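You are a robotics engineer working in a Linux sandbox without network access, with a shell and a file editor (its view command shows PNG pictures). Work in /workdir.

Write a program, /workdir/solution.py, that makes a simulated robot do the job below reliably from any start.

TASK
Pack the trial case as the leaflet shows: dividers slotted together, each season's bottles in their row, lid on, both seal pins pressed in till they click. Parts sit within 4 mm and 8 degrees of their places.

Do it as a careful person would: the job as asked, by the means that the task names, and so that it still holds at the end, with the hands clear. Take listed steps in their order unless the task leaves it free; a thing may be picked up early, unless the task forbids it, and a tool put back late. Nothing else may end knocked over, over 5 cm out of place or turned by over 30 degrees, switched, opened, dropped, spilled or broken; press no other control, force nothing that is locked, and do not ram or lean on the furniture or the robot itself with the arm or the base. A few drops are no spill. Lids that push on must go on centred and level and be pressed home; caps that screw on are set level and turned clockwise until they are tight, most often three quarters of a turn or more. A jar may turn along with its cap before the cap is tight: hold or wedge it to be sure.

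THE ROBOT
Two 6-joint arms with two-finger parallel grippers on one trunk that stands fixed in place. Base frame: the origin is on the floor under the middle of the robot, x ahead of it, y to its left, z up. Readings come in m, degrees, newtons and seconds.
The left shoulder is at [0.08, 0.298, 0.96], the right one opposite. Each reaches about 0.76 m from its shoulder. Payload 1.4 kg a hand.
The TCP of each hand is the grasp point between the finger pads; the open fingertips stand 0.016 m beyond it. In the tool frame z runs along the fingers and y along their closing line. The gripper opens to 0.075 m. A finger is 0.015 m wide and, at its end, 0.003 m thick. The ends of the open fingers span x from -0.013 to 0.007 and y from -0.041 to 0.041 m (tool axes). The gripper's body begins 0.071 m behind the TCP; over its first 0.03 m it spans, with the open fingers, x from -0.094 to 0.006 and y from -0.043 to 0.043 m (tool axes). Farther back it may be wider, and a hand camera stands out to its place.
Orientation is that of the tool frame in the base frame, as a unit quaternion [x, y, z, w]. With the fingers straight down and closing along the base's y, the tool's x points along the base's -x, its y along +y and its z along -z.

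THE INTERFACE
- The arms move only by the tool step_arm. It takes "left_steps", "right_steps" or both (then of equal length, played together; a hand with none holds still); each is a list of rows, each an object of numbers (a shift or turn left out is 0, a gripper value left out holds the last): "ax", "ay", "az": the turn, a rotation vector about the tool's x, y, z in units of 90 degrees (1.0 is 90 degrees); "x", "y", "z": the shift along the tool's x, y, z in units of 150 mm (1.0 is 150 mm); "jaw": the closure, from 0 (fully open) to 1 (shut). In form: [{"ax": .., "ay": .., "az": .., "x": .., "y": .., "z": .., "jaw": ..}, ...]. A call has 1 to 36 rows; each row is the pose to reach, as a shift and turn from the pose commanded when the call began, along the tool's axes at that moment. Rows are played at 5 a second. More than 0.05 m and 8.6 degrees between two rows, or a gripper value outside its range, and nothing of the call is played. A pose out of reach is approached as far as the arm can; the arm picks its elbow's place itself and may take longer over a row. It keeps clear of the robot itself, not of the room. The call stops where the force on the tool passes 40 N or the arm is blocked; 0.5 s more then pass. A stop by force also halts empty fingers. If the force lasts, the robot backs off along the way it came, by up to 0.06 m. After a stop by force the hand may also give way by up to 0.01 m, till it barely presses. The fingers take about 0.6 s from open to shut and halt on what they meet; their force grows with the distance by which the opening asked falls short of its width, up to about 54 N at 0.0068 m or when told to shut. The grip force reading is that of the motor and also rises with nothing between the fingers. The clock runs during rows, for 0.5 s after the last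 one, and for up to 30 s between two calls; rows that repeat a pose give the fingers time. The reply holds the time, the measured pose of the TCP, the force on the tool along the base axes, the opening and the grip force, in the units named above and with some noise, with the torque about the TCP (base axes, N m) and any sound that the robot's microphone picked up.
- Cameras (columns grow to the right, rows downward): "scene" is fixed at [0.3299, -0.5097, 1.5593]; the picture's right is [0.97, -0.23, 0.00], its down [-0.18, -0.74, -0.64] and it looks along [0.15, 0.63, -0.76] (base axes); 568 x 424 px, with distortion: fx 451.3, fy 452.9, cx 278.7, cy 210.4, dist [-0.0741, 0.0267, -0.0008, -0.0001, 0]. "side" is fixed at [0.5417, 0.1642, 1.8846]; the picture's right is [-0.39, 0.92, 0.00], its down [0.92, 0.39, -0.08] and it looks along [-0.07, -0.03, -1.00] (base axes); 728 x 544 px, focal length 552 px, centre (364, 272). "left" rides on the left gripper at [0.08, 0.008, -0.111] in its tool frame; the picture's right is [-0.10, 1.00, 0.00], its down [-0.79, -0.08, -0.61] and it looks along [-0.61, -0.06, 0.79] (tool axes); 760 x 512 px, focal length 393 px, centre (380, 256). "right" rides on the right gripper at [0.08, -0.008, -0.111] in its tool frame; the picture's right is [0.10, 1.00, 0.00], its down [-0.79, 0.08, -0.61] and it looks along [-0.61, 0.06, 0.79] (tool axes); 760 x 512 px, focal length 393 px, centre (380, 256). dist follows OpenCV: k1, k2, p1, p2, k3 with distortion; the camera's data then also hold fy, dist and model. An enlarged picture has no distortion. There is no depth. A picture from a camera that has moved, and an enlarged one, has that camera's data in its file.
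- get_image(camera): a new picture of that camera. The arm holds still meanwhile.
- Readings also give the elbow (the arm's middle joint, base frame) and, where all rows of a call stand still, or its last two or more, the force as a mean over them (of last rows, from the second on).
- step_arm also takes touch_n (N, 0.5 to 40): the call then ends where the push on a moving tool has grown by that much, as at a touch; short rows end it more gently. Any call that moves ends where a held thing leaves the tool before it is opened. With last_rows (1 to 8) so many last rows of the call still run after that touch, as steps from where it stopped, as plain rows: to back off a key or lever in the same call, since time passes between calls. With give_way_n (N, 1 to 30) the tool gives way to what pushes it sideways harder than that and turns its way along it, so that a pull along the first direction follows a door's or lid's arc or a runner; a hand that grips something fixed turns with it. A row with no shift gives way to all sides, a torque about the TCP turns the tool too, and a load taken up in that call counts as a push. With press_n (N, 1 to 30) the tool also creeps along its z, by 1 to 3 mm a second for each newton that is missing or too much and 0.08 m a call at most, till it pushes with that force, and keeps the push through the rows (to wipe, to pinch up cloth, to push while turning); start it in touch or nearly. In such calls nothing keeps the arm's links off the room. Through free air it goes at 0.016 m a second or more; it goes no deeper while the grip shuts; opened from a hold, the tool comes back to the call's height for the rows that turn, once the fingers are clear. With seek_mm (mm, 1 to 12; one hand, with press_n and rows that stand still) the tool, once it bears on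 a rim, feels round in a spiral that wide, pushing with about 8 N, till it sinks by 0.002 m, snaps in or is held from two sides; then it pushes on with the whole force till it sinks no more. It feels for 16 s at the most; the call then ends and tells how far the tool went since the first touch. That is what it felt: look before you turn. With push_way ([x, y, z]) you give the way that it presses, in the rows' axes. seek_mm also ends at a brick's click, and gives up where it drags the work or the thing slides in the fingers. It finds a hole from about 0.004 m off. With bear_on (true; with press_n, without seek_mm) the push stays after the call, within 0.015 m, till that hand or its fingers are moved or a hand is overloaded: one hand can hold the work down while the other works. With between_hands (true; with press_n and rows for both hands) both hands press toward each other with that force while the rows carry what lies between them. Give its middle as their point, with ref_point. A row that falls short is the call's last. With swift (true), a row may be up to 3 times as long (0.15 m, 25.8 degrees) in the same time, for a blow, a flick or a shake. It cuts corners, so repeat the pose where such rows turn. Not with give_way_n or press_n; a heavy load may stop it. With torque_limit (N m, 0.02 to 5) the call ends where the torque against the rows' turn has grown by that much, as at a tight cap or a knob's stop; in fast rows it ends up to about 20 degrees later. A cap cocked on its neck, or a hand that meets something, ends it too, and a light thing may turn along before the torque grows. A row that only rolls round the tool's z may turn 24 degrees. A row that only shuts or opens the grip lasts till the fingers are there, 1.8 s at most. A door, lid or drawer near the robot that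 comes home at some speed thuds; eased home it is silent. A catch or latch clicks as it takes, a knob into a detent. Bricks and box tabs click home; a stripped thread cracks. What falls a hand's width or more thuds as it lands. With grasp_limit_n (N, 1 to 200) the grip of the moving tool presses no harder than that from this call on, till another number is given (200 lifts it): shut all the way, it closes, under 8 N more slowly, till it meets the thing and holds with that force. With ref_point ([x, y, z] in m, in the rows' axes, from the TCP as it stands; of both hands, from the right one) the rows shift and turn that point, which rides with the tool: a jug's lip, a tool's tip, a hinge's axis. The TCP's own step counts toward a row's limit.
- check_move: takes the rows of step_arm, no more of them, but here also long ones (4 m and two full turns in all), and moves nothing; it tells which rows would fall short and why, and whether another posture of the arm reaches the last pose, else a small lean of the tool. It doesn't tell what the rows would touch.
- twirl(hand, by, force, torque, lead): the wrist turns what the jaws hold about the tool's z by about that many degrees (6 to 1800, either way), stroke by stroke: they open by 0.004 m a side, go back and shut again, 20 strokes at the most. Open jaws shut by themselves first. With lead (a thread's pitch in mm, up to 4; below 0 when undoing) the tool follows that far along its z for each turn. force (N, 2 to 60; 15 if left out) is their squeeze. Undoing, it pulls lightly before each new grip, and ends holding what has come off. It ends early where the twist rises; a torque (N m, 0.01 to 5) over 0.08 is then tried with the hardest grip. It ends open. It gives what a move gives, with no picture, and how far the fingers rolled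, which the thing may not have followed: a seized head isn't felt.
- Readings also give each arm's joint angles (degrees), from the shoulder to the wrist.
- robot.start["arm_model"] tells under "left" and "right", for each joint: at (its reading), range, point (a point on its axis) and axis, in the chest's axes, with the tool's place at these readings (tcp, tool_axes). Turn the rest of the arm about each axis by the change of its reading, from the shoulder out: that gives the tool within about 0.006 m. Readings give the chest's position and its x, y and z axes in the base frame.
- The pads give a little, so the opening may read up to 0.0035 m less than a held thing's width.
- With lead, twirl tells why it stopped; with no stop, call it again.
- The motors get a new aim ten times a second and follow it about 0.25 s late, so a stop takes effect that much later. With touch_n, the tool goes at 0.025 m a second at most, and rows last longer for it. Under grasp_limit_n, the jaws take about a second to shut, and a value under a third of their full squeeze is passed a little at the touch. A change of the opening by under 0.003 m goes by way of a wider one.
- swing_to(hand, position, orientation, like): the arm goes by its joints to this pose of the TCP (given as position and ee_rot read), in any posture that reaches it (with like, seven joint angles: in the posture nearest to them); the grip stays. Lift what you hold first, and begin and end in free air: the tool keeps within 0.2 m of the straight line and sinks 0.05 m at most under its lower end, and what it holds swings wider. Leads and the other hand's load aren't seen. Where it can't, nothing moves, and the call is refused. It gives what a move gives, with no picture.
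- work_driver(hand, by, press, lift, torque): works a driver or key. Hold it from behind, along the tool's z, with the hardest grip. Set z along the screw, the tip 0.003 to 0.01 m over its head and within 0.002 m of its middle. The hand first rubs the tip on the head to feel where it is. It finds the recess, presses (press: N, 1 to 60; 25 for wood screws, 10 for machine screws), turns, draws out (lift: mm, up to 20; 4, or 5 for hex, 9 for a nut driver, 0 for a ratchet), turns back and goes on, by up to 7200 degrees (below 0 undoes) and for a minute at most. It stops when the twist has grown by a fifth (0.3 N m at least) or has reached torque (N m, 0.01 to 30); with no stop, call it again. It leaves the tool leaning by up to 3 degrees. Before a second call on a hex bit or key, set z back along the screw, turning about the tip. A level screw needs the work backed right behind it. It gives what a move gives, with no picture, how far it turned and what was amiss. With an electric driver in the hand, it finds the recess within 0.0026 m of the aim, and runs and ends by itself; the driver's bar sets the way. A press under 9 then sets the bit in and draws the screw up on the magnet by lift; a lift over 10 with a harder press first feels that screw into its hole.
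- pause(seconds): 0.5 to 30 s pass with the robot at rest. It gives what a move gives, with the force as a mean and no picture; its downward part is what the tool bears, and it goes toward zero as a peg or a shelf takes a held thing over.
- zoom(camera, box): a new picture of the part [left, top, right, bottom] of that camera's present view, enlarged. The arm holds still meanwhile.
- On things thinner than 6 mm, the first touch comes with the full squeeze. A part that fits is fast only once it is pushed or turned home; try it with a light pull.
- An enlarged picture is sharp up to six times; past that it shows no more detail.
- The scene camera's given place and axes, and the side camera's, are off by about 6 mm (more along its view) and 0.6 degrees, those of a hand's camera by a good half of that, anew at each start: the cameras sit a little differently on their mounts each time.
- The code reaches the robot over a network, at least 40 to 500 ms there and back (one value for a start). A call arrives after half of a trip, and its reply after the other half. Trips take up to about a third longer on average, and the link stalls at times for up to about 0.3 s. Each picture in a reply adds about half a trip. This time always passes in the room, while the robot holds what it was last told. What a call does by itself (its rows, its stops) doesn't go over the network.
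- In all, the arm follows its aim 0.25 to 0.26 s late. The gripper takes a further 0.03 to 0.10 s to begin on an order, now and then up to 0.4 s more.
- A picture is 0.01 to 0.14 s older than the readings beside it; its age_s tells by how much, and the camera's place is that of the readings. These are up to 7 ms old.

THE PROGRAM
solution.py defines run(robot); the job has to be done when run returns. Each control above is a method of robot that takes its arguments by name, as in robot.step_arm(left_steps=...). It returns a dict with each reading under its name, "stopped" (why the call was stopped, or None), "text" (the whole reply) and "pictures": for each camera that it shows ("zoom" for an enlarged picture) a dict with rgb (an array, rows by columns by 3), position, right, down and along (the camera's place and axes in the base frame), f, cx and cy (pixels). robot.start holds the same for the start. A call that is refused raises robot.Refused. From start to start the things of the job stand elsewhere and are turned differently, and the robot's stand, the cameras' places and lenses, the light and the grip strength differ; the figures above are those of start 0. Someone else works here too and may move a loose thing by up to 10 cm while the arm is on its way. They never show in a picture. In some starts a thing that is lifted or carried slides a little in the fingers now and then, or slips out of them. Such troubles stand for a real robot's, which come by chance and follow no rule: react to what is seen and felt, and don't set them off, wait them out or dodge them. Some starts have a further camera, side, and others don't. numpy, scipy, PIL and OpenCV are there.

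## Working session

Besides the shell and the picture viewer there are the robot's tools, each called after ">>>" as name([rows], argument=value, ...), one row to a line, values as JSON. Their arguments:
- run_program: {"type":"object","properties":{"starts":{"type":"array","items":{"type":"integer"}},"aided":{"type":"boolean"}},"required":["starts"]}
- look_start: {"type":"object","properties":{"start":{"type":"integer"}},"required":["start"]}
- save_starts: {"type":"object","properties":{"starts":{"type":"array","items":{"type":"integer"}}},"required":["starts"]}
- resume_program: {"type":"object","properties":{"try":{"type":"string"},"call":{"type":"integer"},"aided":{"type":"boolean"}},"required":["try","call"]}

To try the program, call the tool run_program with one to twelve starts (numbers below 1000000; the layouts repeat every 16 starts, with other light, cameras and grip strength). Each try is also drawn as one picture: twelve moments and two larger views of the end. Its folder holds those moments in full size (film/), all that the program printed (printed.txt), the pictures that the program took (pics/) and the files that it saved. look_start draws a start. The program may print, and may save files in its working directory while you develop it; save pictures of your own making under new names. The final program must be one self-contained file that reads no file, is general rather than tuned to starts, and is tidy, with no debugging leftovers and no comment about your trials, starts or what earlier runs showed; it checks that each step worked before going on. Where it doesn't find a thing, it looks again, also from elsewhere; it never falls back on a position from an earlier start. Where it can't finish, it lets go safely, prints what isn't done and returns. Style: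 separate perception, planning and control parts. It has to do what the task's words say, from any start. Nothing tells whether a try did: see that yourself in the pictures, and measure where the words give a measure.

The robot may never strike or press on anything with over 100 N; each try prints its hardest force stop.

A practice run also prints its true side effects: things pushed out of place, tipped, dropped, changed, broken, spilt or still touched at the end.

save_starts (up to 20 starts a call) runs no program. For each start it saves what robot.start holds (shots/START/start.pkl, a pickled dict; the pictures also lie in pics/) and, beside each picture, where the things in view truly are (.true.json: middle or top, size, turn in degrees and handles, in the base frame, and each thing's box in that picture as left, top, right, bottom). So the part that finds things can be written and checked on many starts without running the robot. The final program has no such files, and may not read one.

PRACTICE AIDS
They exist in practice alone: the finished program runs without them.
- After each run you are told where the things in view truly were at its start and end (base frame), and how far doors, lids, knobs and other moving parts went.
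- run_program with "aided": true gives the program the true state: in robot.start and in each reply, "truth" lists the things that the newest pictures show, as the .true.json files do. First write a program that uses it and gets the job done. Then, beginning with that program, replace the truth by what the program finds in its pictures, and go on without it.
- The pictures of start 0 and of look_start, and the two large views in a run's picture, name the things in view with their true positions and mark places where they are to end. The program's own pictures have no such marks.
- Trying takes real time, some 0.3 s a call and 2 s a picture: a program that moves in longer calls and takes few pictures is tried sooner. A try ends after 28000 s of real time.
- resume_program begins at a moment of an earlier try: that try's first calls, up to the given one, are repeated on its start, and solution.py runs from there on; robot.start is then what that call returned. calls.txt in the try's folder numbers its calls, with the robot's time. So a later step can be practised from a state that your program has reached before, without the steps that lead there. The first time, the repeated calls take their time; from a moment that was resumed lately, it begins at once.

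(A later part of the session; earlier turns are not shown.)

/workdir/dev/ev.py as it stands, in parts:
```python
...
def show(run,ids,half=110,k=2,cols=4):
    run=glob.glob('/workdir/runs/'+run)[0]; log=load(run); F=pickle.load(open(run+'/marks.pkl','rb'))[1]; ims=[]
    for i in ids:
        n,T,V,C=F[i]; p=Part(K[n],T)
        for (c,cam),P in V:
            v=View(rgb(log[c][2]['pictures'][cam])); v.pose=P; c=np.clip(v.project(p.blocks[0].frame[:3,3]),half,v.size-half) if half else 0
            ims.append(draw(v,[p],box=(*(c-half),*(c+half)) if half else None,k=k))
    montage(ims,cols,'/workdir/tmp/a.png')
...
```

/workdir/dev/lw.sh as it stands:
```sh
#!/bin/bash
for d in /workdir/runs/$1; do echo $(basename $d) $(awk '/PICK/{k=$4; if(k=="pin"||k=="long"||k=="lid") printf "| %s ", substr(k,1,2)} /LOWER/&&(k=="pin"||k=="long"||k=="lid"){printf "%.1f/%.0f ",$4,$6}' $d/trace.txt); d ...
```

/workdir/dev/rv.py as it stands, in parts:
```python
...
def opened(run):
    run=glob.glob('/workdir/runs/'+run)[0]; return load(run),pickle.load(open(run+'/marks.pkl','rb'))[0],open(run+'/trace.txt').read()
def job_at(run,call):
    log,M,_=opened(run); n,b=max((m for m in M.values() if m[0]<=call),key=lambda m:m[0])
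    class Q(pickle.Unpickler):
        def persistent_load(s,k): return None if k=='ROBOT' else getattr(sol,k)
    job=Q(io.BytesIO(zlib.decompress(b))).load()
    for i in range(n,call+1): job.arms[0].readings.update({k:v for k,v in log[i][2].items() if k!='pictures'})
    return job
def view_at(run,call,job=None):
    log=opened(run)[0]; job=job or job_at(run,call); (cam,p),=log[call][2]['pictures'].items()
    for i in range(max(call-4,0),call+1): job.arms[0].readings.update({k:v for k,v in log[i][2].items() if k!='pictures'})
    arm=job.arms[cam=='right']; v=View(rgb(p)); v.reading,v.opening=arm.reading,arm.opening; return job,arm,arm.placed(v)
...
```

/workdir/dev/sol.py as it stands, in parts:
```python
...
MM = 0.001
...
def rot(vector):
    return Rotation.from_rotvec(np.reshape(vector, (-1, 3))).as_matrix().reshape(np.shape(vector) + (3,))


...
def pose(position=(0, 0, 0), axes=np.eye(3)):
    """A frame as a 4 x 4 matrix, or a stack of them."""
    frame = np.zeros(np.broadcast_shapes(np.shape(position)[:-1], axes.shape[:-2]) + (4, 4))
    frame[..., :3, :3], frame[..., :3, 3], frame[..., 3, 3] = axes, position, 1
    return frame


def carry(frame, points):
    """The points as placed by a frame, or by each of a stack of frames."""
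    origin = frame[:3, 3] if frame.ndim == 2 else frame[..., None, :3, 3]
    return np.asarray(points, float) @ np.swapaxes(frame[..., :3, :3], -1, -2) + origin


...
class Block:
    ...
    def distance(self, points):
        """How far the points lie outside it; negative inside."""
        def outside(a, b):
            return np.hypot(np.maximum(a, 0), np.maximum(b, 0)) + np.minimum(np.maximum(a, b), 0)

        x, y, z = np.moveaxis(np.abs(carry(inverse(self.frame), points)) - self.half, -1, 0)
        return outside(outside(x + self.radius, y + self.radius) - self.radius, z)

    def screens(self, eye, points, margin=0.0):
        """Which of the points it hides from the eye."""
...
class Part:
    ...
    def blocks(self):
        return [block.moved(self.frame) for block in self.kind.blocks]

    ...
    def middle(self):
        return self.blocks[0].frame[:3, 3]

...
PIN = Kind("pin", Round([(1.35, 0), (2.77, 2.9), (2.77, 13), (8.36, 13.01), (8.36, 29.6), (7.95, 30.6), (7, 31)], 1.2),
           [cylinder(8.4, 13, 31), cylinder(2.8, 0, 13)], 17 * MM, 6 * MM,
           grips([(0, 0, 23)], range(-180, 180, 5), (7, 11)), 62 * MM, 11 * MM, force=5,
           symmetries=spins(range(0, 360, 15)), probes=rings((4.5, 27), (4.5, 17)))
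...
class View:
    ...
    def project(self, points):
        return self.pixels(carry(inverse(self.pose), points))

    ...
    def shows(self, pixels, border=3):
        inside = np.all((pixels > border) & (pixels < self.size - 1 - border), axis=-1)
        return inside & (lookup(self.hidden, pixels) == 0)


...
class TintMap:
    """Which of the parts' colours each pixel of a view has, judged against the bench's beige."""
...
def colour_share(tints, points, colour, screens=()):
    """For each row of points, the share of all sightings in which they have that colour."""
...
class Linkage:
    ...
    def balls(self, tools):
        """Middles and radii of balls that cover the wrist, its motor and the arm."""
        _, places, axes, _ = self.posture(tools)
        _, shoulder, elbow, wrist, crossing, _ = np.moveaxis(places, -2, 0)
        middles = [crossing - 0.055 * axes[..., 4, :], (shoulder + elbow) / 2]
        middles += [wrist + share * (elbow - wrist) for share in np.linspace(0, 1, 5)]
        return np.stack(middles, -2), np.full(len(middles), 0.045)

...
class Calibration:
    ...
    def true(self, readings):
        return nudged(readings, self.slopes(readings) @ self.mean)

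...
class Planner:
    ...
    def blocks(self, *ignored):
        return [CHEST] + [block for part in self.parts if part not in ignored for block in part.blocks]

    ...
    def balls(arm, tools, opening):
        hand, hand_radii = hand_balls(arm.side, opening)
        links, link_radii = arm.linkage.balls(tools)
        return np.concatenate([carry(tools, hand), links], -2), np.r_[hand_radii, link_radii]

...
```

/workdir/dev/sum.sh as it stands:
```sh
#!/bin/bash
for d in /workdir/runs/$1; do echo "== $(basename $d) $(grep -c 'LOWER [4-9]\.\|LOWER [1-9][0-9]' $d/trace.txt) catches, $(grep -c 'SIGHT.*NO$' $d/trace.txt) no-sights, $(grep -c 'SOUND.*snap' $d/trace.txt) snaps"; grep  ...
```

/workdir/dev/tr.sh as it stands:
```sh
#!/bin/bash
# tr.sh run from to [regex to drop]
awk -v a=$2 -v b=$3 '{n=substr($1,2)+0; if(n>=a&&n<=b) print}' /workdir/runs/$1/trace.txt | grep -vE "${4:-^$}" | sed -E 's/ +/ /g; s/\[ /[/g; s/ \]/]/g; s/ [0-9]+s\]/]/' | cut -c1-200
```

>>> run_program(starts=[66,67,72,74,79,64])

```text
start 66: the program ran to its end; ended at 1039 s after 606 calls; force stops 0; side effects: none; picture: runs/029_start66/film.png
truly, at the start (base frame, m): long divider middle [0.443, 0.44, 0.774], turned -90.0 degrees; long divider middle [0.479, 0.44, 0.774], turned -90.0 degrees; short divider middle [0.335, 0.44, 0.774], turned -90.0 degrees; short divider middle [0.371, 0.44, 0.774], turned -90.0 degrees; short divider middle [0.407, 0.44, 0.774], turned -90.0 degrees; spring feed bottle middle [0.572, -0.158, 0.789], turned 140.0 degrees; spring feed bottle middle [0.48, -0.069, 0.789], turned -33.0 degrees; spring feed bottle middle [0.503, -0.242, 0.789], turned -35.0 degrees; summer feed bottle middle [0.348, -0.21, 0.789], turned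 43.0 degrees; summer feed bottle middle [0.403, -0.061, 0.789], turned -158.0 degrees; summer feed bottle middle [0.498, -0.384, 0.789], turned -126.0 degrees; autumn feed bottle middle [0.603, 0.017, 0.789], turned -63.0 degrees; autumn feed bottle middle [0.588, -0.08, 0.789], turned -100.0 degrees; autumn feed bottle middle [0.32, 0.031, 0.789], turned 177.0 degrees; winter feed bottle middle [0.439, -0.142, 0.789], turned 10.0 degrees; winter feed bottle middle [0.617, -0.236, 0.789], turned 149.0 degrees
truly, at the end (base frame, m): long divider middle [0.504, 0.15, 0.772], turned 90.0 degrees; long divider middle [0.458, 0.15, 0.772], turned 90.0 degrees; short divider middle [0.481, 0.105, 0.772], turned 180.0 degrees; short divider middle [0.481, 0.151, 0.772], turned 180.0 degrees; short divider middle [0.482, 0.197, 0.772], turned -180.0 degrees; spring feed bottle middle [0.482, 0.221, 0.793], turned 170.0 degrees; spring feed bottle middle [0.528, 0.219, 0.793], turned 12.0 degrees; spring feed bottle middle [0.435, 0.22, 0.793], turned -5.0 degrees; summer feed bottle middle [0.482, 0.174, 0.793], turned 147.0 degrees; summer feed bottle middle [0.527, 0.172, 0.793], turned -178.0 degrees; summer feed bottle middle [0.435, 0.175, 0.793], turned -51.0 degrees; autumn feed bottle middle [0.437, 0.129, 0.793], turned -47.0 degrees; autumn feed bottle middle [0.483, 0.129, 0.793], turned -100.0 degrees; autumn feed bottle middle [0.528, 0.126, 0.793], turned 162.0 degrees; winter feed bottle middle [0.528, 0.081, 0.793], turned 25.0 degrees; winter feed bottle middle [0.436, 0.081, 0.793], turned -153.0 degrees
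The case is packed and sealed.
mishaps 2

start 67: the program ran to its end; ended at 1495 s after 730 calls; force stops 0; side effects: none; picture: runs/029_start67/film.png
truly, at the start (base frame, m): long divider middle [0.443, 0.44, 0.774], turned -90.0 degrees; long divider middle [0.479, 0.44, 0.774], turned -90.0 degrees; short divider middle [0.335, 0.44, 0.774], turned -90.0 degrees; short divider middle [0.371, 0.44, 0.774], turned -90.0 degrees; short divider middle [0.407, 0.44, 0.774], turned -90.0 degrees; spring feed bottle middle [0.6, -0.199, 0.789], turned 170.0 degrees; spring feed bottle middle [0.393, -0.183, 0.789], turned -64.0 degrees; spring feed bottle middle [0.49, -0.177, 0.789], turned 179.0 degrees; summer feed bottle middle [0.281, -0.255, 0.789], turned -155.0 degrees; summer feed bottle middle [0.356, -0.27, 0.789], turned 87.0 degrees; summer feed bottle middle [0.378, -0.053, 0.789], turned -120.0 degrees; autumn feed bottle middle [0.291, 0.109, 0.789], turned 160.0 degrees; autumn feed bottle middle [0.468, -0.065, 0.789], turned -53.0 degrees; autumn feed bottle middle [0.618, 0.158, 0.789], turned -170.0 degrees; winter feed bottle middle [0.301, 0.026, 0.789], turned 89.0 degrees; winter feed bottle middle [0.603, -0.003, 0.789], turned -150.0 degrees
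truly, at the end (base frame, m): long divider middle [0.504, 0.15, 0.772], turned 90.0 degrees; long divider middle [0.458, 0.15, 0.772], turned 90.0 degrees; short divider middle [0.481, 0.104, 0.772], turned -180.0 degrees; short divider middle [0.481, 0.151, 0.772], turned 180.0 degrees; short divider middle [0.482, 0.197, 0.772], turned -180.0 degrees; spring feed bottle middle [0.436, 0.221, 0.793], turned -144.0 degrees; spring feed bottle middle [0.528, 0.219, 0.793], turned -19.0 degrees; spring feed bottle middle [0.483, 0.219, 0.793], turned -166.0 degrees; summer feed bottle middle [0.483, 0.173, 0.793], turned -34.0 degrees; summer feed bottle middle [0.436, 0.175, 0.793], turned 103.0 degrees; summer feed bottle middle [0.527, 0.172, 0.793], turned -134.0 degrees; autumn feed bottle middle [0.528, 0.127, 0.793], turned 146.0 degrees; autumn feed bottle middle [0.483, 0.127, 0.793], turned -68.0 degrees; autumn feed bottle middle [0.437, 0.126, 0.793], turned 146.0 degrees; winter feed bottle middle [0.528, 0.081, 0.793], turned 90.0 degrees; winter feed bottle middle [0.437, 0.082, 0.793], turned -135.0 degrees
The case is packed and sealed.
mishaps 0

start 72: the program ran to its end; ended at 1124 s after 624 calls; force stops 0; side effects: none; picture: runs/029_start72/film.png
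truly, at the start (base frame, m): long divider middle [0.443, 0.49, 0.774], turned -90.0 degrees; long divider middle [0.479, 0.49, 0.774], turned -90.0 degrees; short divider middle [0.335, 0.49, 0.774], turned -90.0 degrees; short divider middle [0.371, 0.49, 0.774], turned -90.0 degrees; short divider middle [0.407, 0.49, 0.774], turned -90.0 degrees; spring feed bottle middle [0.381, 0.004, 0.789], turned 144.0 degrees; spring feed bottle middle [0.503, -0.003, 0.789], turned -106.0 degrees; spring feed bottle middle [0.637, 0.127, 0.789], turned 164.0 degrees; summer feed bottle middle [0.644, 0.021, 0.789], turned -84.0 degrees; summer feed bottle middle [0.288, 0.164, 0.789], turned 54.0 degrees; summer feed bottle middle [0.33, -0.257, 0.789], turned -73.0 degrees; autumn feed bottle middle [0.473, -0.238, 0.789], turned 78.0 degrees; autumn feed bottle middle [0.392, -0.178, 0.789], turned -82.0 degrees; autumn feed bottle middle [0.661, -0.148, 0.789], turned -12.0 degrees; winter feed bottle middle [0.338, 0.095, 0.789], turned -17.0 degrees; winter feed bottle middle [0.548, -0.11, 0.789], turned 103.0 degrees
truly, at the end (base frame, m): long divider middle [0.504, 0.2, 0.772], turned 90.0 degrees; long divider middle [0.458, 0.2, 0.772], turned 90.0 degrees; short divider middle [0.481, 0.154, 0.772], turned 180.0 degrees; short divider middle [0.481, 0.2, 0.772], turned 180.0 degrees; short divider middle [0.481, 0.246, 0.772], turned -180.0 degrees; spring feed bottle middle [0.527, 0.268, 0.793], turned -171.0 degrees; spring feed bottle middle [0.483, 0.268, 0.793], turned -65.0 degrees; spring feed bottle middle [0.437, 0.268, 0.793], turned -167.0 degrees; summer feed bottle middle [0.437, 0.223, 0.793], turned -30.0 degrees; summer feed bottle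 middle [0.527, 0.222, 0.793], turned -6.0 degrees; summer feed bottle middle [0.482, 0.222, 0.793], turned 33.0 degrees; autumn feed bottle middle [0.482, 0.179, 0.793], turned 108.0 degrees; autumn feed bottle middle [0.528, 0.177, 0.793], turned 23.0 degrees; autumn feed bottle middle [0.436, 0.179, 0.793], turned 33.0 degrees; winter feed bottle middle [0.528, 0.13, 0.793], turned -47.0 degrees; winter feed bottle middle [0.436, 0.132, 0.793], turned 118.0 degrees
The case is packed and sealed.
mishaps 3

start 74: the program ran to its end; ended at 1171 s after 630 calls; force stops 0; side effects: none; picture: runs/029_start74/film.png
truly, at the start (base frame, m): long divider middle [0.443, 0.49, 0.774], turned -90.0 degrees; long divider middle [0.479, 0.49, 0.774], turned -90.0 degrees; short divider middle [0.335, 0.49, 0.774], turned -90.0 degrees; short divider middle [0.371, 0.49, 0.774], turned -90.0 degrees; short divider middle [0.407, 0.49, 0.774], turned -90.0 degrees; spring feed bottle middle [0.444, -0.002, 0.789], turned -73.0 degrees; spring feed bottle middle [0.417, -0.219, 0.789], turned -124.0 degrees; spring feed bottle middle [0.561, 0.005, 0.789], turned 79.0 degrees; summer feed bottle middle [0.449, -0.143, 0.789], turned -43.0 degrees; summer feed bottle middle [0.29, 0.23, 0.789], turned -69.0 degrees; summer feed bottle middle [0.607, -0.071, 0.789], turned -104.0 degrees; autumn feed bottle middle [0.342, -0.228, 0.789], turned 106.0 degrees; autumn feed bottle middle [0.584, -0.253, 0.789], turned 1.0 degrees; autumn feed bottle middle [0.602, 0.181, 0.789], turned 74.0 degrees; winter feed bottle middle [0.353, -0.076, 0.789], turned -109.0 degrees; winter feed bottle middle [0.321, 0.046, 0.789], turned -135.0 degrees
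truly, at the end (base frame, m): long divider middle [0.504, 0.2, 0.772], turned 90.0 degrees; long divider middle [0.458, 0.2, 0.772], turned 90.0 degrees; short divider middle [0.481, 0.154, 0.772], turned 180.0 degrees; short divider middle [0.481, 0.2, 0.772], turned 180.0 degrees; short divider middle [0.481, 0.246, 0.772], turned 180.0 degrees; spring feed bottle middle [0.528, 0.268, 0.793], turned -43.0 degrees; spring feed bottle middle [0.437, 0.268, 0.793], turned -94.0 degrees; spring feed bottle middle [0.483, 0.27, 0.793], turned 95.0 degrees; summer feed bottle middle [0.483, 0.222, 0.793], turned 62.0 degrees; summer feed bottle middle [0.528, 0.223, 0.793], turned -84.0 degrees; summer feed bottle middle [0.436, 0.225, 0.793], turned -74.0 degrees; autumn feed bottle middle [0.481, 0.177, 0.793], turned -149.0 degrees; autumn feed bottle middle [0.436, 0.178, 0.793], turned 46.0 degrees; autumn feed bottle middle [0.528, 0.176, 0.793], turned 14.0 degrees; winter feed bottle middle [0.48, 0.131, 0.793], turned -109.0 degrees; winter feed bottle middle [0.528, 0.131, 0.793], turned -149.0 degrees
The case is packed and sealed.
mishaps 1

start 79: the program ran to its end; ended at 1445 s after 809 calls; force stops 0; side effects: none; picture: runs/029_start79/film.png
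truly, at the start (base frame, m): long divider middle [0.493, 0.44, 0.774], turned -90.0 degrees; long divider middle [0.529, 0.44, 0.774], turned -90.0 degrees; short divider middle [0.385, 0.44, 0.774], turned -90.0 degrees; short divider middle [0.421, 0.44, 0.774], turned -90.0 degrees; short divider middle [0.457, 0.44, 0.774], turned -90.0 degrees; spring feed bottle middle [0.427, -0.263, 0.789], turned 126.0 degrees; spring feed bottle middle [0.528, -0.186, 0.789], turned -76.0 degrees; spring feed bottle middle [0.718, -0.13, 0.789], turned -68.0 degrees; summer feed bottle middle [0.638, -0.215, 0.789], turned -82.0 degrees; summer feed bottle middle [0.708, 0.013, 0.789], turned 49.0 degrees; summer feed bottle middle [0.357, -0.381, 0.789], turned -30.0 degrees; autumn feed bottle middle [0.373, 0.015, 0.789], turned -129.0 degrees; autumn feed bottle middle [0.453, -0.379, 0.789], turned 139.0 degrees; autumn feed bottle middle [0.698, 0.164, 0.789], turned -91.0 degrees; winter feed bottle middle [0.643, -0.34, 0.789], turned -142.0 degrees; winter feed bottle middle [0.367, -0.084, 0.789], turned 158.0 degrees
truly, at the end (base frame, m): long divider middle [0.554, 0.15, 0.772], turned 90.0 degrees; long divider middle [0.508, 0.15, 0.772], turned 90.0 degrees; short divider middle [0.531, 0.104, 0.772], turned 180.0 degrees; short divider middle [0.531, 0.15, 0.772], turned 180.0 degrees; short divider middle [0.531, 0.196, 0.772], turned 180.0 degrees; spring feed bottle middle [0.576, 0.218, 0.793], turned 170.0 degrees; spring feed bottle middle [0.531, 0.217, 0.793], turned -28.0 degrees; spring feed bottle middle [0.484, 0.218, 0.793], turned -37.0 degrees; summer feed bottle middle [0.532, 0.174, 0.793], turned -52.0 degrees; summer feed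 bottle middle [0.485, 0.174, 0.793], turned 34.0 degrees; summer feed bottle middle [0.577, 0.172, 0.793], turned 61.0 degrees; autumn feed bottle middle [0.578, 0.125, 0.793], turned -83.0 degrees; autumn feed bottle middle [0.532, 0.129, 0.793], turned -160.0 degrees; autumn feed bottle middle [0.485, 0.127, 0.793], turned -91.0 degrees; winter feed bottle middle [0.486, 0.083, 0.793], turned -97.0 degrees; winter feed bottle middle [0.577, 0.08, 0.793], turned -157.0 degrees
The case is packed and sealed.
mishaps 1

start 64: the program ran to its end; ended at 1263 s after 702 calls; force stops 0; side effects: none; picture: runs/029_start64/film.png
truly, at the start (base frame, m): long divider middle [0.493, 0.49, 0.774], turned -90.0 degrees; long divider middle [0.529, 0.49, 0.774], turned -90.0 degrees; short divider middle [0.385, 0.49, 0.774], turned -90.0 degrees; short divider middle [0.421, 0.49, 0.774], turned -90.0 degrees; short divider middle [0.457, 0.49, 0.774], turned -90.0 degrees; spring feed bottle middle [0.698, 0.146, 0.789], turned 110.0 degrees; spring feed bottle middle [0.347, -0.034, 0.789], turned 94.0 degrees; spring feed bottle middle [0.413, 0.107, 0.789], turned -147.0 degrees; summer feed bottle middle [0.6, -0.257, 0.789], turned 162.0 degrees; summer feed bottle middle [0.51, -0.019, 0.789], turned -108.0 degrees; summer feed bottle middle [0.333, -0.167, 0.789], turned -94.0 degrees; autumn feed bottle middle [0.464, -0.163, 0.789], turned -9.0 degrees; autumn feed bottle middle [0.409, 0.002, 0.789], turned 98.0 degrees; autumn feed bottle middle [0.628, 0.01, 0.789], turned -15.0 degrees; winter feed bottle middle [0.576, -0.141, 0.789], turned -46.0 degrees; winter feed bottle middle [0.337, 0.099, 0.789], turned -119.0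 degrees
truly, at the end (base frame, m): long divider middle [0.554, 0.2, 0.772], turned 90.0 degrees; long divider middle [0.508, 0.2, 0.772], turned 90.0 degrees; short divider middle [0.531, 0.154, 0.772], turned -180.0 degrees; short divider middle [0.531, 0.199, 0.772], turned -180.0 degrees; short divider middle [0.531, 0.246, 0.772], turned -180.0 degrees; spring feed bottle middle [0.577, 0.268, 0.793], turned 125.0 degrees; spring feed bottle middle [0.486, 0.269, 0.793], turned 139.0 degrees; spring feed bottle middle [0.533, 0.269, 0.793], turned -117.0 degrees; summer feed bottle middle [0.484, 0.222, 0.793], turned -138.0 degrees; summer feed bottle middle [0.533, 0.224, 0.793], turned -32.0 degrees; summer feed bottle middle [0.578, 0.223, 0.793], turned -34.0 degrees; autumn feed bottle middle [0.533, 0.177, 0.793], turned 81.0 degrees; autumn feed bottle middle [0.578, 0.177, 0.793], turned 129.0 degrees; autumn feed bottle middle [0.483, 0.176, 0.793], turned 0.0 degrees; winter feed bottle middle [0.486, 0.133, 0.793], turned -15.0 degrees; winter feed bottle middle [0.578, 0.13, 0.793], turned -88.0 degrees
The case is packed and sealed.
mishaps 0
```

```bash
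cd /workdir; dev/sum.sh '029_*'; dev/lw.sh '029_*'
```

```text
== 029_start64 7 catches, 0 no-sights, 2 snaps
== 029_start66 0 catches, 0 no-sights, 2 snaps
[243] MISHAP the bottle left the fingers
[452] MISHAP the bottle left the fingers
== 029_start67 11 catches, 0 no-sights, 2 snaps
== 029_start72 0 catches, 0 no-sights, 2 snaps
[197] MISHAP the bottle left the fingers
[255] MISHAP the bottle left the fingers
[316] MISHAP the bottle left the fingers
== 029_start74 0 catches, 1 no-sights, 2 snaps
[76] MISHAP the long divider isn't where it was
== 029_start79 3 catches, 1 no-sights, 2 snaps
[710] MISHAP the pin isn't where it was
029_start64 | lo 0.6/3 | lo -0.9/3 | li 9.7/5 -0.6/4 | pi 5.4/6 5.4/6 5.4/6 2.5/4 | pi | pi 2.6/4 | pi
029_start66 | lo -0.1/3 | lo -0.1/2 | li -0.8/2 | pi 1.8/6 | pi | pi 2.4/4 | pi
029_start67 | lo -0.6/3 | lo 0.1/4 | li -0.2/2 | pi 2.8/5 | pi | pi 4.9/7 5.0/6 4.9/7 4.9/7 4.5/7 4.9/6 5.1/6 4.7/7 3.8/9 4.6/6 4.8/6 4.6/7 1.5/6 | pi
029_start72 | lo -0.3/2 | lo -0.8/3 | li -0.6/3 | pi 2.1/5 | pi | pi 3.3/5 | pi
029_start74 | lo 0.2/2 | lo | lo -0.2/4 | li -0.8/2 | pi 1.8/6 | pi | pi 2.2/4 | pi
029_start79 | lo -1.2/0 | lo 0.3/2 | li 10.8/5 10.6/5 -0.8/2 | pi 2.9/4 | pi | pi | pi -0.1/4 | pi 3.2/4 | pi
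```

```bash
cd /workdir && dev/tr.sh 029_start74 70 92 'rock|go ' | cut -c1-150 | grep -v find_among; echo; grep -E "PICK pin|SIGHT.*pin|locate pin|colour|MISHAP" runs/029_start79/trace.txt | sed -E 's/ +/ /g; s/ [0-9]+s\]/]/' | awk -F'[][]' '$2>=700&&$2<=730' | cut -c1-140; echo;  grep -E "PICK pin|SIGHT.*pin|locate pin|LOWER|cam " runs/029_start67/trace.txt | sed -E 's/ +/ /g; s/ [0-9]+s\]/]/' | tail -52 | head -44| cut -c1-120; cat dev/ev.py
```

```text
[71] fingers 17.0 17.1 0.0
[73] cam right [-0.6 0.3 -0. 0. 0.1 0.2] sup 0.83 n 642
[74] cam left [0.9 1.4 -0.1 -0. -0. -0.1] sup 0.89 n 356
[74] fit 4 locate long divider [0.2 0.1 0.5 0. 0.4 -0.3] sup 0.92 n 175 at [23. -0.6 5.1 0.1 0.3 179.6]
[74] fit 5 locate long divider [-1.1 -0.1 -0.3 -0. 2.6 0.1] sup 0.95 n 119 at [20.8 -0.8 4.7 4.1 0.4 179.8]
[74] SIGHT place long divider [21.1 -0.8 4.8 3.6 0.4 179.6]
[74] MARK 1
[74] PICK long divider None left 0.57 [-1. 290. 6.] h90 t15 -> [-23. -0. 4.2] h-90 t15 
[76] cam left [0. 0. 0. 0. 0. 0.] sup 0.00 n 0
[76] fit 6 locate long divider [-1.5 0.9 0.6 -0.1 0.1 1.2] sup 0.61 n 125 at [-2.6 290.9 6.6 -0.1 0.1 1.2]
[76] fit 7 locate long divider [-1.9 1.9 2.6 -0.1 -0. 1.4] sup 0.59 n 119 at [-2.9 291.8 8.6 -0.1 -0. 1.4]
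[76] SIGHT grasp long divider NO
[76] MISHAP the long divider isn't where it was
[76] MARK 2
[76] MARK 3
[79] cam left [0.1 -0.6 0.4 -0.2 -0.1 -0.1] sup 0.78 n 202
[81] cam left [-0.1 -0.1 0.2 -0.1 -0.1 -0.1] sup 0.87 n 483
[83] cam left [-0.1 0.5 0.2 0.1 0. -0.] sup 0.64 n 9
[83] colour
[83] PICK long divider None left 0.6 [-1. 289.6 4.7] h90 t15 -> [-23. -0. 4.2] h-90 t15 
[85] cam left [0. 0. 0. 0. 0. 0.] sup 0.00 n 0
[85] fit 11 locate long divider [-0.4 -0.3 -0.2 -0.2 0. 0.] sup 0.84 n 172 at [-1.5 289.3 4.5 -0.1 0.3 0.3]
[85] SIGHT grasp long divider [-1.5 289.4 4.6 -0. 0.3 0.3]
[88] fingers 0.0 2.2 53.1
[92] cam right [-0.1 0.2 -0.5 0. 0. 0.2] sup 0.88 n 540

[706] fit 118 locate pin [-0.1 1.4 2.1 0.2 1. 0. ] sup 0.88 n 63 at [ -0.1 121.7 48.9 1.3 -1.9 15.8]
[706] SIGHT seal pin [ -0.1 121.7 48.7 1.3 -1.9 15.8]
[706] PICK pin orange right 2.61 [-153.7 86.4 0. ] h60 t40 -> [ 0. -122.5 47.5] h60 t40 
[710] fit 119 locate pin [-0.5 -0.5 -0.2 -0. 0. 0. ] sup 0.00 n 89 at [-154.2 85.9 -0.2 -0. 0. -0.1]
[710] fit 120 locate pin [ 43.6 -17.9 20.3 0.5 0.2 0.1] sup 0.34 n 95 at [-110.2 68.6 20.3 0.5 0.2 -0. ]
[710] SIGHT grasp pin NO
[710] MISHAP the pin isn't where it was
[717] colour orange[-55 147 8]
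[717] PICK pin orange left 8.99 [-55.1 146.9 8.4] h36 t5 -> [-134.8 -170.8 8.4] h-45 t5 ASIDE
[720] fit 124 locate pin [ 1.1 0.3 -0.6 0. -0. -0.2] sup 0.93 n 76 at [ -54. 147.1 7.8 107.1 34.2 -107. ]
[720] SIGHT grasp pin [ -54. 147.1 7.8 107.1 34.2 -107. ]

[578] fit 97 locate pin [ 0.1 2.7 -3.1 -0.2 0.1 -0. ] sup 0.94 n 91 at [154. 127.7 -3.1 -0.2 0.1 -0.1]
[578] SIGHT grasp pin [154. 127.7 -2.9 -0.2 0.1 -0.1]
[589] cam left [-0.4 0.3 0.2 0.2 -0. -0.1] sup 0.91 n 280
[590] cam right [ 0.8 -0.6 0.2 -0. -0.2 -0.2] sup 0.80 n 277
[592] fit 98 locate pin [-0.3 0.8 0.5 -0.2 0.5 0.2] sup 0.92 n 56 at [ 1.2 -121. 114.7 -1. 0.5 -45.1]
[592] fit 99 locate pin [ 0.5 -0.1 0.2 0. -0.3 -0. ] sup 0.76 n 37 at [ 1.3 -121.3 114.3 -0.7 0.2 -45.1]
[592] SIGHT measure_hold pin [ 1.3 -121.2 114.5 -0.8 0.2 -45.1]
[600] LOWER 4.92 push 7.4
[604] LOWER 4.99 push 6.4
[608] LOWER 4.93 push 6.8
[618] LOWER 4.86 push 6.9
[623] LOWER 4.51 push 6.7
[627] LOWER 4.88 push 5.7
[631] cam left [-0.5 -0.6 -0.1 0.3 -0. -0.1] sup 0.69 n 286
[632] cam right [-0.3 -0.3 -0.2 -0.1 0.1 -0. ] sup 0.84 n 278
[634] fit 100 locate pin [ 0.5 -0.1 -0.5 -0.1 0.3 0.1] sup 0.92 n 55 at [ 0.1 -123.1 113.5 -0. 0.2 -45.2]
[634] fit 101 locate pin [ 0.9 0.6 -0.4 0. -0.1 -0. ] sup 0.78 n 35 at [ -1. -123.4 113.2 0.1 0.1 -45.2]
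[634] SIGHT measure_hold pin [ -0.5 -123.4 113.4 0. 0.1 -45.2]
[645] LOWER 5.14 push 6.5
[650] LOWER 4.68 push 6.8
[656] LOWER 3.84 push 8.6
[658] cam left [-0.1 0.2 -0.6 0.4 -0.1 -0.1] sup 0.67 n 287
[659] cam right [-0. -0.1 -0.1 -0. 0.1 -0. ] sup 0.73 n 212
[661] fit 102 locate pin [-0.2 -0.1 0.6 -0. 0.6 0. ] sup 0.80 n 46 at [ 3.2 -120.7 53.5 1.7 0. -46.9]
[661] fit 103 locate pin [-0.2 -0.1 0.2 -0. -0. 0. ] sup 0.67 n 22 at [ 3.4 -120.6 53.5 1.7 0. -46.9]
[661] SIGHT measure_hold pin [ 3.3 -120.6 53.5 1.7 0. -46.9]
[663] cam left [-0.6 -0.1 -0.3 0.1 0. -0.1] sup 0.66 n 288
[664] cam right [-0.3 -0.1 -0.1 0. 0.1 -0. ] sup 0.78 n 276
[666] fit 104 locate pin [ 0.2 0.2 0. -0.1 -0.3 0.1] sup 0.92 n 55 at [ 1.5 -120.5 108.8 0.6 0.2 -45.3]
[666] fit 105 locate pin [ 0.7 0.5 -0.6 0. -0.1 -0. ] sup 0.83 n 36 at [ 0.5 -120.8 108.8 0.7 0.1 -45.3]
[666] SIGHT measure_hold pin [ 0.9 -120.8 108.8 0.7 0.1 -45.3]
[677] LOWER 4.56 push 5.7
[681] LOWER 4.83 push 6.1
[685] LOWER 4.61 push 6.6
[696] LOWER 1.46 push 5.7
[698] cam left [ 0. 0.2 -0.5 0.3 -0. -0.1] sup 0.66 n 275
[699] cam right [-0. -0.1 -0.2 -0.1 0.1 -0. ] sup 0.76 n 202
[701] fit 106 locate pin [-0.6 -0.4 0.6 0.1 1.7 -0.1] sup 0.84 n 40 at [ -0.2 -122.6 49.5 -2.1 -0.3 -45.7]
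[701] fit 107 locate pin [-0.1 -0.2 0.2 -0. -0.1 0. ] sup 0.71 n 16 at [ 0.1 -122.5 49.4 -2. -0.3 -45.7]
[701] SIGHT measure_hold pin [ -0. -122.5 49.4 -2. -0.3 -45.7]
[705] cam left [-0. 0. -0.2 -0. 0. -0.2] sup 0.62 n 275
[706] cam right [-0.1 -0.2 -0.1 -0. 0.1 0. ] sup 0.72 n 227
[708] fit 108 locate pin [-0.2 -0.6 0.6 0.1 0.3 -0. ] sup 0.91 n 77 at [ -0.4 -123. 50.1 -2.2 0.1 -45.6]
[708] fit 109 locate pin [-0.2 -0.3 0. -0.2 -0.1 0. ] sup 0.92 n 74 at [ -0.5 -123.4 50. -2.2 -0.1 -45.6]
"""ev.py runglob: errors of logged fits against truth (aided runs);  show(run,ids) draws fits"""
from ba import *
import sys,re
np.set_printoptions(precision=1,suppress=True,linewidth=220)
K={k.name:k for k in (LEAFLET,RACK,LID,LONG,SHORT,BOTTLE,PIN,HOLDER,CASE)}
def errors(run):
    log=load(run); F=pickle.load(open(run+'/marks.pkl','rb'))[1]; s=int(run.split('start')[1].split('_')[0]); tr=open(run+'/trace.txt').read()
    for i,(n,T,V,C) in enumerate(F):
        if n not in('bottle','long divider','short divider'): continue
        m=carry(inverse(C)@T,[0,0,.049 if n=='bottle' else .028])+[*CASES[s%16],.74]
        q=min((np.array(q['centre']) for q in log[V[0][0][0]][2]['truth']),key=lambda c:norm(c-m))
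        g=re.search(rf'fit {i} (\S+).*(sup \S+ n \d+)',tr); d=re.findall(r'PICK.*(left|right).*(h\S+ t\S+) ->.*(h\S+ t\S+)',tr[:g.start()])[-1]
        c=re.search(r'SIGHT (\S+)|MISHAP',tr[g.start():])[1]
        if c=='place': c='held' if re.findall(r'fingers (\S+)',tr[:g.start()])[-1]=='0.0' else 'check'
        yield i,n[:5],c,'own' if d[0]==V[0][0][1] else 'obs',d[1 if c=='grasp' else 2],(m-q)/MM,g[2]
def show(run,ids,half=110,k=2,cols=4):
    run=glob.glob('/workdir/runs/'+run)[0]; log=load(run); F=pickle.load(open(run+'/marks.pkl','rb'))[1]; ims=[]
    for i in ids:
        n,T,V,C=F[i]; p=Part(K[n],T)
        for (c,cam),P in V:
            v=View(rgb(log[c][2]['pictures'][cam])); v.pose=P; c=np.clip(v.project(p.blocks[0].frame[:3,3]),half,v.size-half) if half else 0
            ims.append(draw(v,[p],box=(*(c-half),*(c+half)) if half else None,k=k))
    montage(ims,cols,'/workdir/tmp/a.png')
if __name__=='__main__':
    for run in sorted(glob.glob('/workdir/runs/'+sys.argv[1])):
        for e in errors(run):
            if len(sys.argv)<3 or e[2]==sys.argv[2]: print(*e)
def showcalls(run,a,b,kind='',**k):
    tr=open(glob.glob('/workdir/runs/'+run)[0]+'/trace.txt').read()
    ids=[int(m[2]) for m in re.finditer(r'\[(\d+) \d+s\] fit (\d+) locate '+kind,tr) if a<=int(m[1])<=b]; print(ids); show(run,ids,**k)
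```

```bash
cd /workdir/dev && export OMP_NUM_THREADS=1 && python3 - <<'E'
from ev import *
show('029_start74',[6,11],half=0,k=1,cols=2)
import shutil; shutil.copy('/workdir/tmp/a.png','/workdir/tmp/b.png')
from rv import *
run='029_start79'; log=opened(run)[0]
job=job_at(run,706); pin=[p for p in job.parts if p.kind is sol.PIN and not p.packed][0]
out=[]
for c,(n,k,d) in enumerate(log):
    if n=='get_image' and k['camera']!='scene' and 560<c<=711:
        j,arm,v=view_at(run,c); px=v.project(pin.middle)
        if v.shows(px) and not any(b.screens(v.eye,pin.middle[None])[0] for b in j.case.blocks):
            out.append((c,k['camera'][0],round(float(sol.colour_share([sol.TintMap(v)],carry(pin.frame[None],sol.PIN.probes),'orange')[0]),2)))
print(out)
E
grep -E "PICK (lid|pin)" ../runs/029_start79/trace.txt | sed -E 's/ +/ /g' | cut -c1-120
```

```text
[(575, 'r', 0.77), (601, 'r', 0.77), (655, 'l', 0.77), (666, 'l', 0.77), (681, 'l', 0.58), (688, 'l', 0.77), (693, 'l', 0.77), (705, 'l', 0.77), (709, 'r', 0.0)]
[601 1094s] PICK lid None left 7.63 [238.8 360. 0. ] h10 t65 -> [ 0. 0. 53.8] h-90 t65 
[653 1181s] PICK pin orange left 1.89 [-150.7 191. 0. ] h15 t-5 -> [ 0. 122.5 47.5] h105 t-5 
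[691 1232s] PICK pin orange left 2.57 [ -0.2 121.8 52.2] h105 t-5 -> [ 0. 122.5 47.5] h105 t-5 
[706 1249s] PICK pin orange right 2.61 [-153.7 86.4 0. ] h60 t40 -> [ 0. -122.5 47.5] h60 t40 
[717 1280s] PICK pin orange left 8.99 [-55.1 146.9 8.4] h36 t5 -> [-134.8 -170.8 8.4] h-45 t5 ASIDE
[753 1354s] PICK pin orange right 5.06 [-135.9 -171.3 9.7] h135 t-40 -> [ 0. -122.5 47.5] h30 t50 
[791 1414s] PICK pin orange right 3.06 [ -2.1 -123.3 51.3] h60 t39 -> [ 0. -122.5 47.5] h60 t40 
```

View /workdir/tmp/b.png

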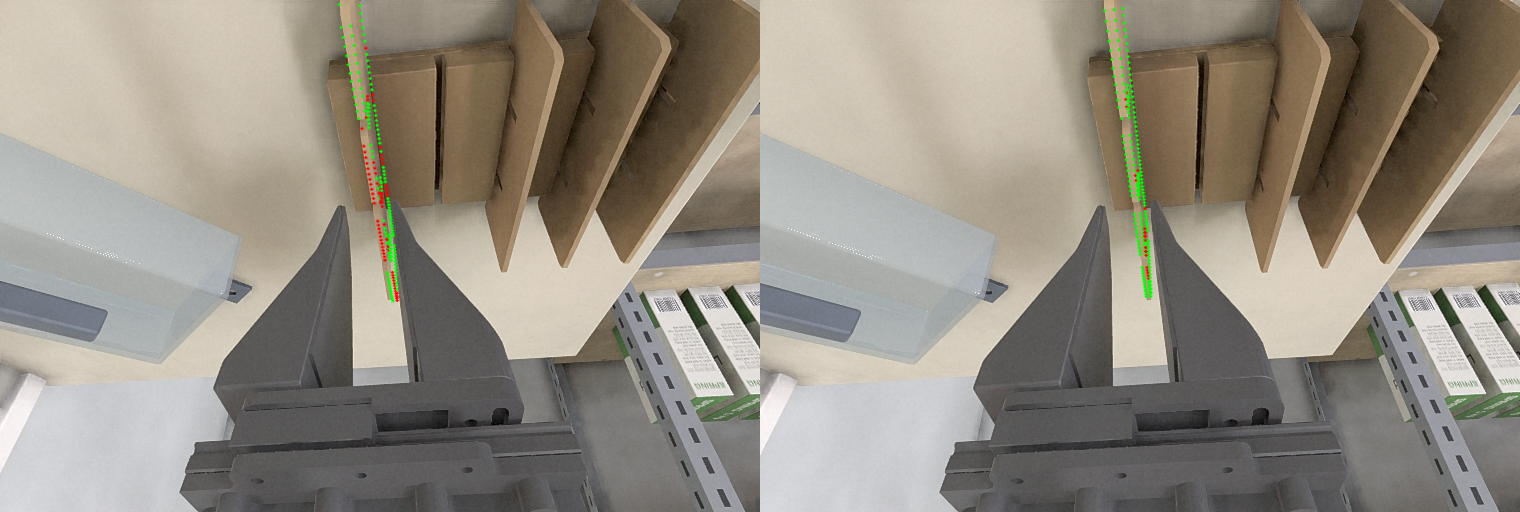

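```bash
cd /workdir/dev && export OMP_NUM_THREADS=1 && python3 - <<'E'
from rv import *
run='029_start79'; log=opened(run)[0]
job=job_at(run,706); pin=[p for p in job.parts if p.kind is sol.PIN and not p.packed][0]
for c in range(707,710):
    n,k,d=log[c]
    if n!='step_arm': continue
    for key,rows in k.items():
        arm=job.arms[key.startswith('right')]
        F=np.array([arm.command@pose(np.array([r['x'],r['y'],r['z']])*.15,rot(np.array([r['ax'],r['ay'],r['az']])*np.pi/2)) for r in rows]); arm.command=F[-1]
        m,r=job.planner.balls(arm,arm.calibration.true(F),0.075)
        print(c,key,len(rows),'gap to pin mm',((pin.blocks[0].distance(m)-r).min(1)/MM).round())
E
```

```text
707 left_steps 17 gap to pin mm [137. 153. 162. 176. 195. 219. 244. 272. 291. 307. 324. 342. 360. 378. 378. 378. 378.]
708 right_steps 13 gap to pin mm [246. 209. 174. 144. 124. 117. 117. 101.  85.  69.  54.  41.  41.]
```

```bash
cd /workdir && grep "PICK pin" runs/029_start67/trace.txt | sed -E 's/ +/ /g' | tail -2; dev/tr.sh 029_start67 593 656 'rock|cam|fit|go hover |SIGHT' | sed -E 's/go (lower|hovered) left miss/\1/' | cut -c1-110 ;  dev/tr.sh 029_start67 686 697 'rock|cam|fit|go hover |SIGHT' | sed -E 's/go (lower|hovered) left miss/\1/' | cut -c1-110
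```

```text
[575 1239s] PICK pin orange left 3.26 [153.9 125.1 0. ] h-30 t40 -> [ 0. -122.5 47.5] h45 t40 
[708 1447s] PICK pin orange right 2.66 [ -0.5 -123.2 50. ] h75 t33 -> [ 0. -122.5 47.5] h60 t35 
[593] hovered [0.5 1.2 1.2 0.2 -0.3 0.3] F [0.3 -0.3 0.8]
[594] hovered [-0. -1. 0.3 0.1 -0.3 -0.1] F [0.3 0.7 0.8]
[595] lower [-1. 0.2 -0.6 0. 0.1 0.1] lag [0.9 1.3 1.2] F [0.2 -0.1 0.5] 
[596] lower [-0.3 0.2 0.1 -0. 0. 0.] lag [0.6 1.5 1.4] F [-1.2 1.2 0.4] 
[597] lower [0.3 0.2 3.6 0.2 -0. -0.1] lag [0.8 1.7 5.2] F [0.5 -0.4 2.4] 
[598] lower [0.6 0.3 4. 0.2 -0.2 -0.2] lag [1.4 1.9 9.3] F [-0.5 0.6 2.6] 
[599] lower [1.3 0.5 3.9 -0. 0. -0.] lag [2.6 2.4 13.4] F [-1.2 -1.4 5.] 
[600] lower [1.5 0.3 4.1 0.5 -0.6 -0.2] lag [3.9 2.6 17.7] F [1. -3.9 7.4] 
[600] LOWER 4.92 push 7.4
[602] lower [-0.1 -0.3 4. -0.1 -0. -0.1] lag [-0. 0.3 5.5] F [0.2 -2. 3.3] 
[603] lower [-0.2 -0.3 3.9 0. 0. -0.1] lag [-0.3 0. 9.6] F [-2. -0.2 3.8] 
[604] lower [0. -0.3 4.1 0.1 -0.1 -0.1] lag [-0.4 -0.3 13.9] F [0.9 -3.3 6.4] 
[604] LOWER 4.99 push 6.4
[606] lower [0.1 -0.1 4. 0. 0. 0.] lag [-0.2 0.2 5.3] F [-0.3 -1.3 2.7] 
[607] lower [0.3 -0.3 4.1 0. 0. 0.] lag [-0. -0.1 9.6] F [0.3 -2.1 4.2] 
[608] lower [0.3 -0.2 3.9 -0.1 -0.3 -0.2] lag [0.2 -0.3 13.8] F [0.3 -2.9 6.8] 
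[608] LOWER 4.93 push 6.8
[612] hovered [1.2 0.1 -0.6 0.1 0.2 0.] F [0.4 -0.6 -0.3]
[613] lower [1. -0. 1.1 -0.2 -0.2 -0.1] lag [2.1 -0.1 0.9] F [1.4 -1.9 0.3] 
[614] lower [0.7 -0.2 0.2 0.1 -0. 0.2] lag [2.8 -0.3 1.2] F [-0.1 1.2 0.3] 
[615] lower [0.8 -0.2 2.8 -0.2 -0.1 -0.1] lag [3.5 -0.5 4.2] F [0.9 -1. 1.9] 
[616] lower [1.4 0.5 3.9 0.5 -0.7 -0.1] lag [4.8 -0. 8.4] F [1.2 -2. 3.4] 
[617] lower [1.2 0.1 4.1 0. -0.3 -0.] lag [5.9 0. 12.7] F [1.3 -2.3 4.6] 
[618] lower [1.4 0.4 3.9 0.5 -0.5 -0.2] lag [7.2 0.4 16.8] F [2.1 -4.6 6.9] 
[618] LOWER 4.86 push 6.9
[620] lower [0.2 0.1 4.1 -0. 0. -0.] lag [-0. 0.5 5.7] F [-0.2 -0.9 2.4] 
[621] lower [0. -0.3 3.6 0.2 -0.2 0.] lag [-0.1 0.2 9.5] F [0.6 -0.2 3.9] 
[622] lower [0.1 -0.1 3.9 0.3 -0.3 -0.2] lag [-0.1 0.1 13.6] F [-1.9 -0.5 4.9] 
[623] lower [0.3 0.1 4.3 0.1 -0.1 -0.2] lag [0.1 0.2 18.1] F [-1.1 -1. 6.7] 
[623] LOWER 4.51 push 6.7
[625] lower [-0.2 -0.4 3.7 0. -0. 0.] lag [-0. -0.2 5.7] F [1.3 -3.4 2.8] 
[626] lower [-0.2 -0.4 4. 0.1 -0.1 -0.1] lag [-0.3 -0.6 9.9] F [1.7 -4.4 4.9] 
[627] lower [0. -0.2 4.1 0.2 -0. -0.3] lag [-0.4 -0.8 14.2] F [-1.4 -2.6 5.7] 
[627] LOWER 4.88 push 5.7
[635] hovered [1. 0.7 0. 0.2 0. -0.1] F [5.2 -7.8 0.7]
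[639] hovered [-0.1 0.3 -3.1 0.1 -0.1 0.] F [0.5 0.1 -0.6]
[640] lower [-0.1 0.3 2.4 -0.1 -0.2 0.] lag [0.7 0.4 -0.7] F [1.1 -1.5 0.8] 
[641] lower [0.1 0.4 2.4 -0. 0. 0.] lag [0.8 0.7 1.8] F [0.9 -0.6 1.3] 
[642] lower [0.2 0.5 3.9 0. 0. -0.1] lag [0.9 1.2 5.9] F [0. -1.7 1.6] 
[643] lower [0.1 0.7 1.9 -0.1 -0.1 -0.1] lag [1. 1.9 8.] F [-1.3 -0.5 2.6] 
[644] lower [-0.5 0. 4.1 0. -0. 0.] lag [0.4 1.9 12.2] F [-1.9 1.1 3.8] 
[645] lower [-0.1 0.4 4. 0.2 -0. -0.1] lag [0.2 2.3 16.4] F [-1.2 0.1 6.5] 
[645] LOWER 5.14 push 6.5
[647] lower [0.1 -0.2 3.9 0. -0.1 -0.] lag [0.2 0.1 5.1] F [0.8 -1.6 2.] 
[648] lower [0.2 0. 4.3 0. -0.1 -0.] lag [0.3 0.1 9.6] F [-1.7 -1.1 5.2] 
[649] lower [0.3 0. 4. 0.1 -0.2 -0.4] lag [0.5 0.1 13.9] F [0.9 -4.3 5.6] 
[650] lower [0.3 -0.1 3.9 0.4 -0.3 -0.1] lag [0.7 -0. 18.] F [0. -3.9 6.8] 
[650] LOWER 4.68 push 6.8
[652] lower [-0.3 0.3 3.9 0.1 0.1 -0.2] lag [-0.4 0.1 5.7] F [-0.6 -1.9 3.1] 
[653] lower [-0.4 0.1 4. 0. -0. 0.] lag [-0.9 0.2 9.9] F [-1.7 -0.9 3.8] 
[654] lower [-0. 0.2 4.1 -0. 0. -0.] lag [-1. 0.4 14.2] F [-2.1 0.5 5.4] 
[655] lower [0. 0.1 4. 0.2 -0.1 -0.1] lag [-1.1 0.5 18.3] F [-3.4 1.4 5.5] 
[656] lower [0.1 -0.1 3.6 0.2 -0.1 -0.3] lag [-1.1 0.3 22.1] F [-3. -0.1 8.6] 
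[656] LOWER 3.84 push 8.6
[690] hovered [-0.4 0. 0.2 -0.1 -0.3 -0.1] F [1.7 -0.9 -0.5]
[691] lower [0.5 -0.8 3.1 -0.2 -0.2 0.2] lag [1.1 0.1 2.2] F [0.7 -1.1 0.8] 
[692] lower [0.4 -0.2 -0.5 -0.1 -0. -0.1] lag [1.4 -0.2 1.9] F [-1.6 2.2 0.9] 
[693] lower [1.3 -0.2 0.5 -0.2 -0.2 0.1] lag [2.7 -0.5 2.5] F [4.5 -6.8 -1.] 
[694] lower [0.9 -1.1 2.2 -0.2 0.1 0.] lag [3.5 -1.6 4.9] F [1.6 -1.1 1.3] 
[695] lower [0.3 -1.4 3.2 -0.2 0. -0.1] lag [3.7 -3.1 8.3] F [0.3 -2.8 3.3] 
[696] lower [0.3 -1.4 3.2 0.1 -0. -0.3] lag [3.9 -4.5 11.7] F [2.2 -4.8 5.7] 
[696] LOWER 1.46 push 5.7
```

```bash
cd /workdir && cp -r src bak/src_029
```

```text
(no output)
```

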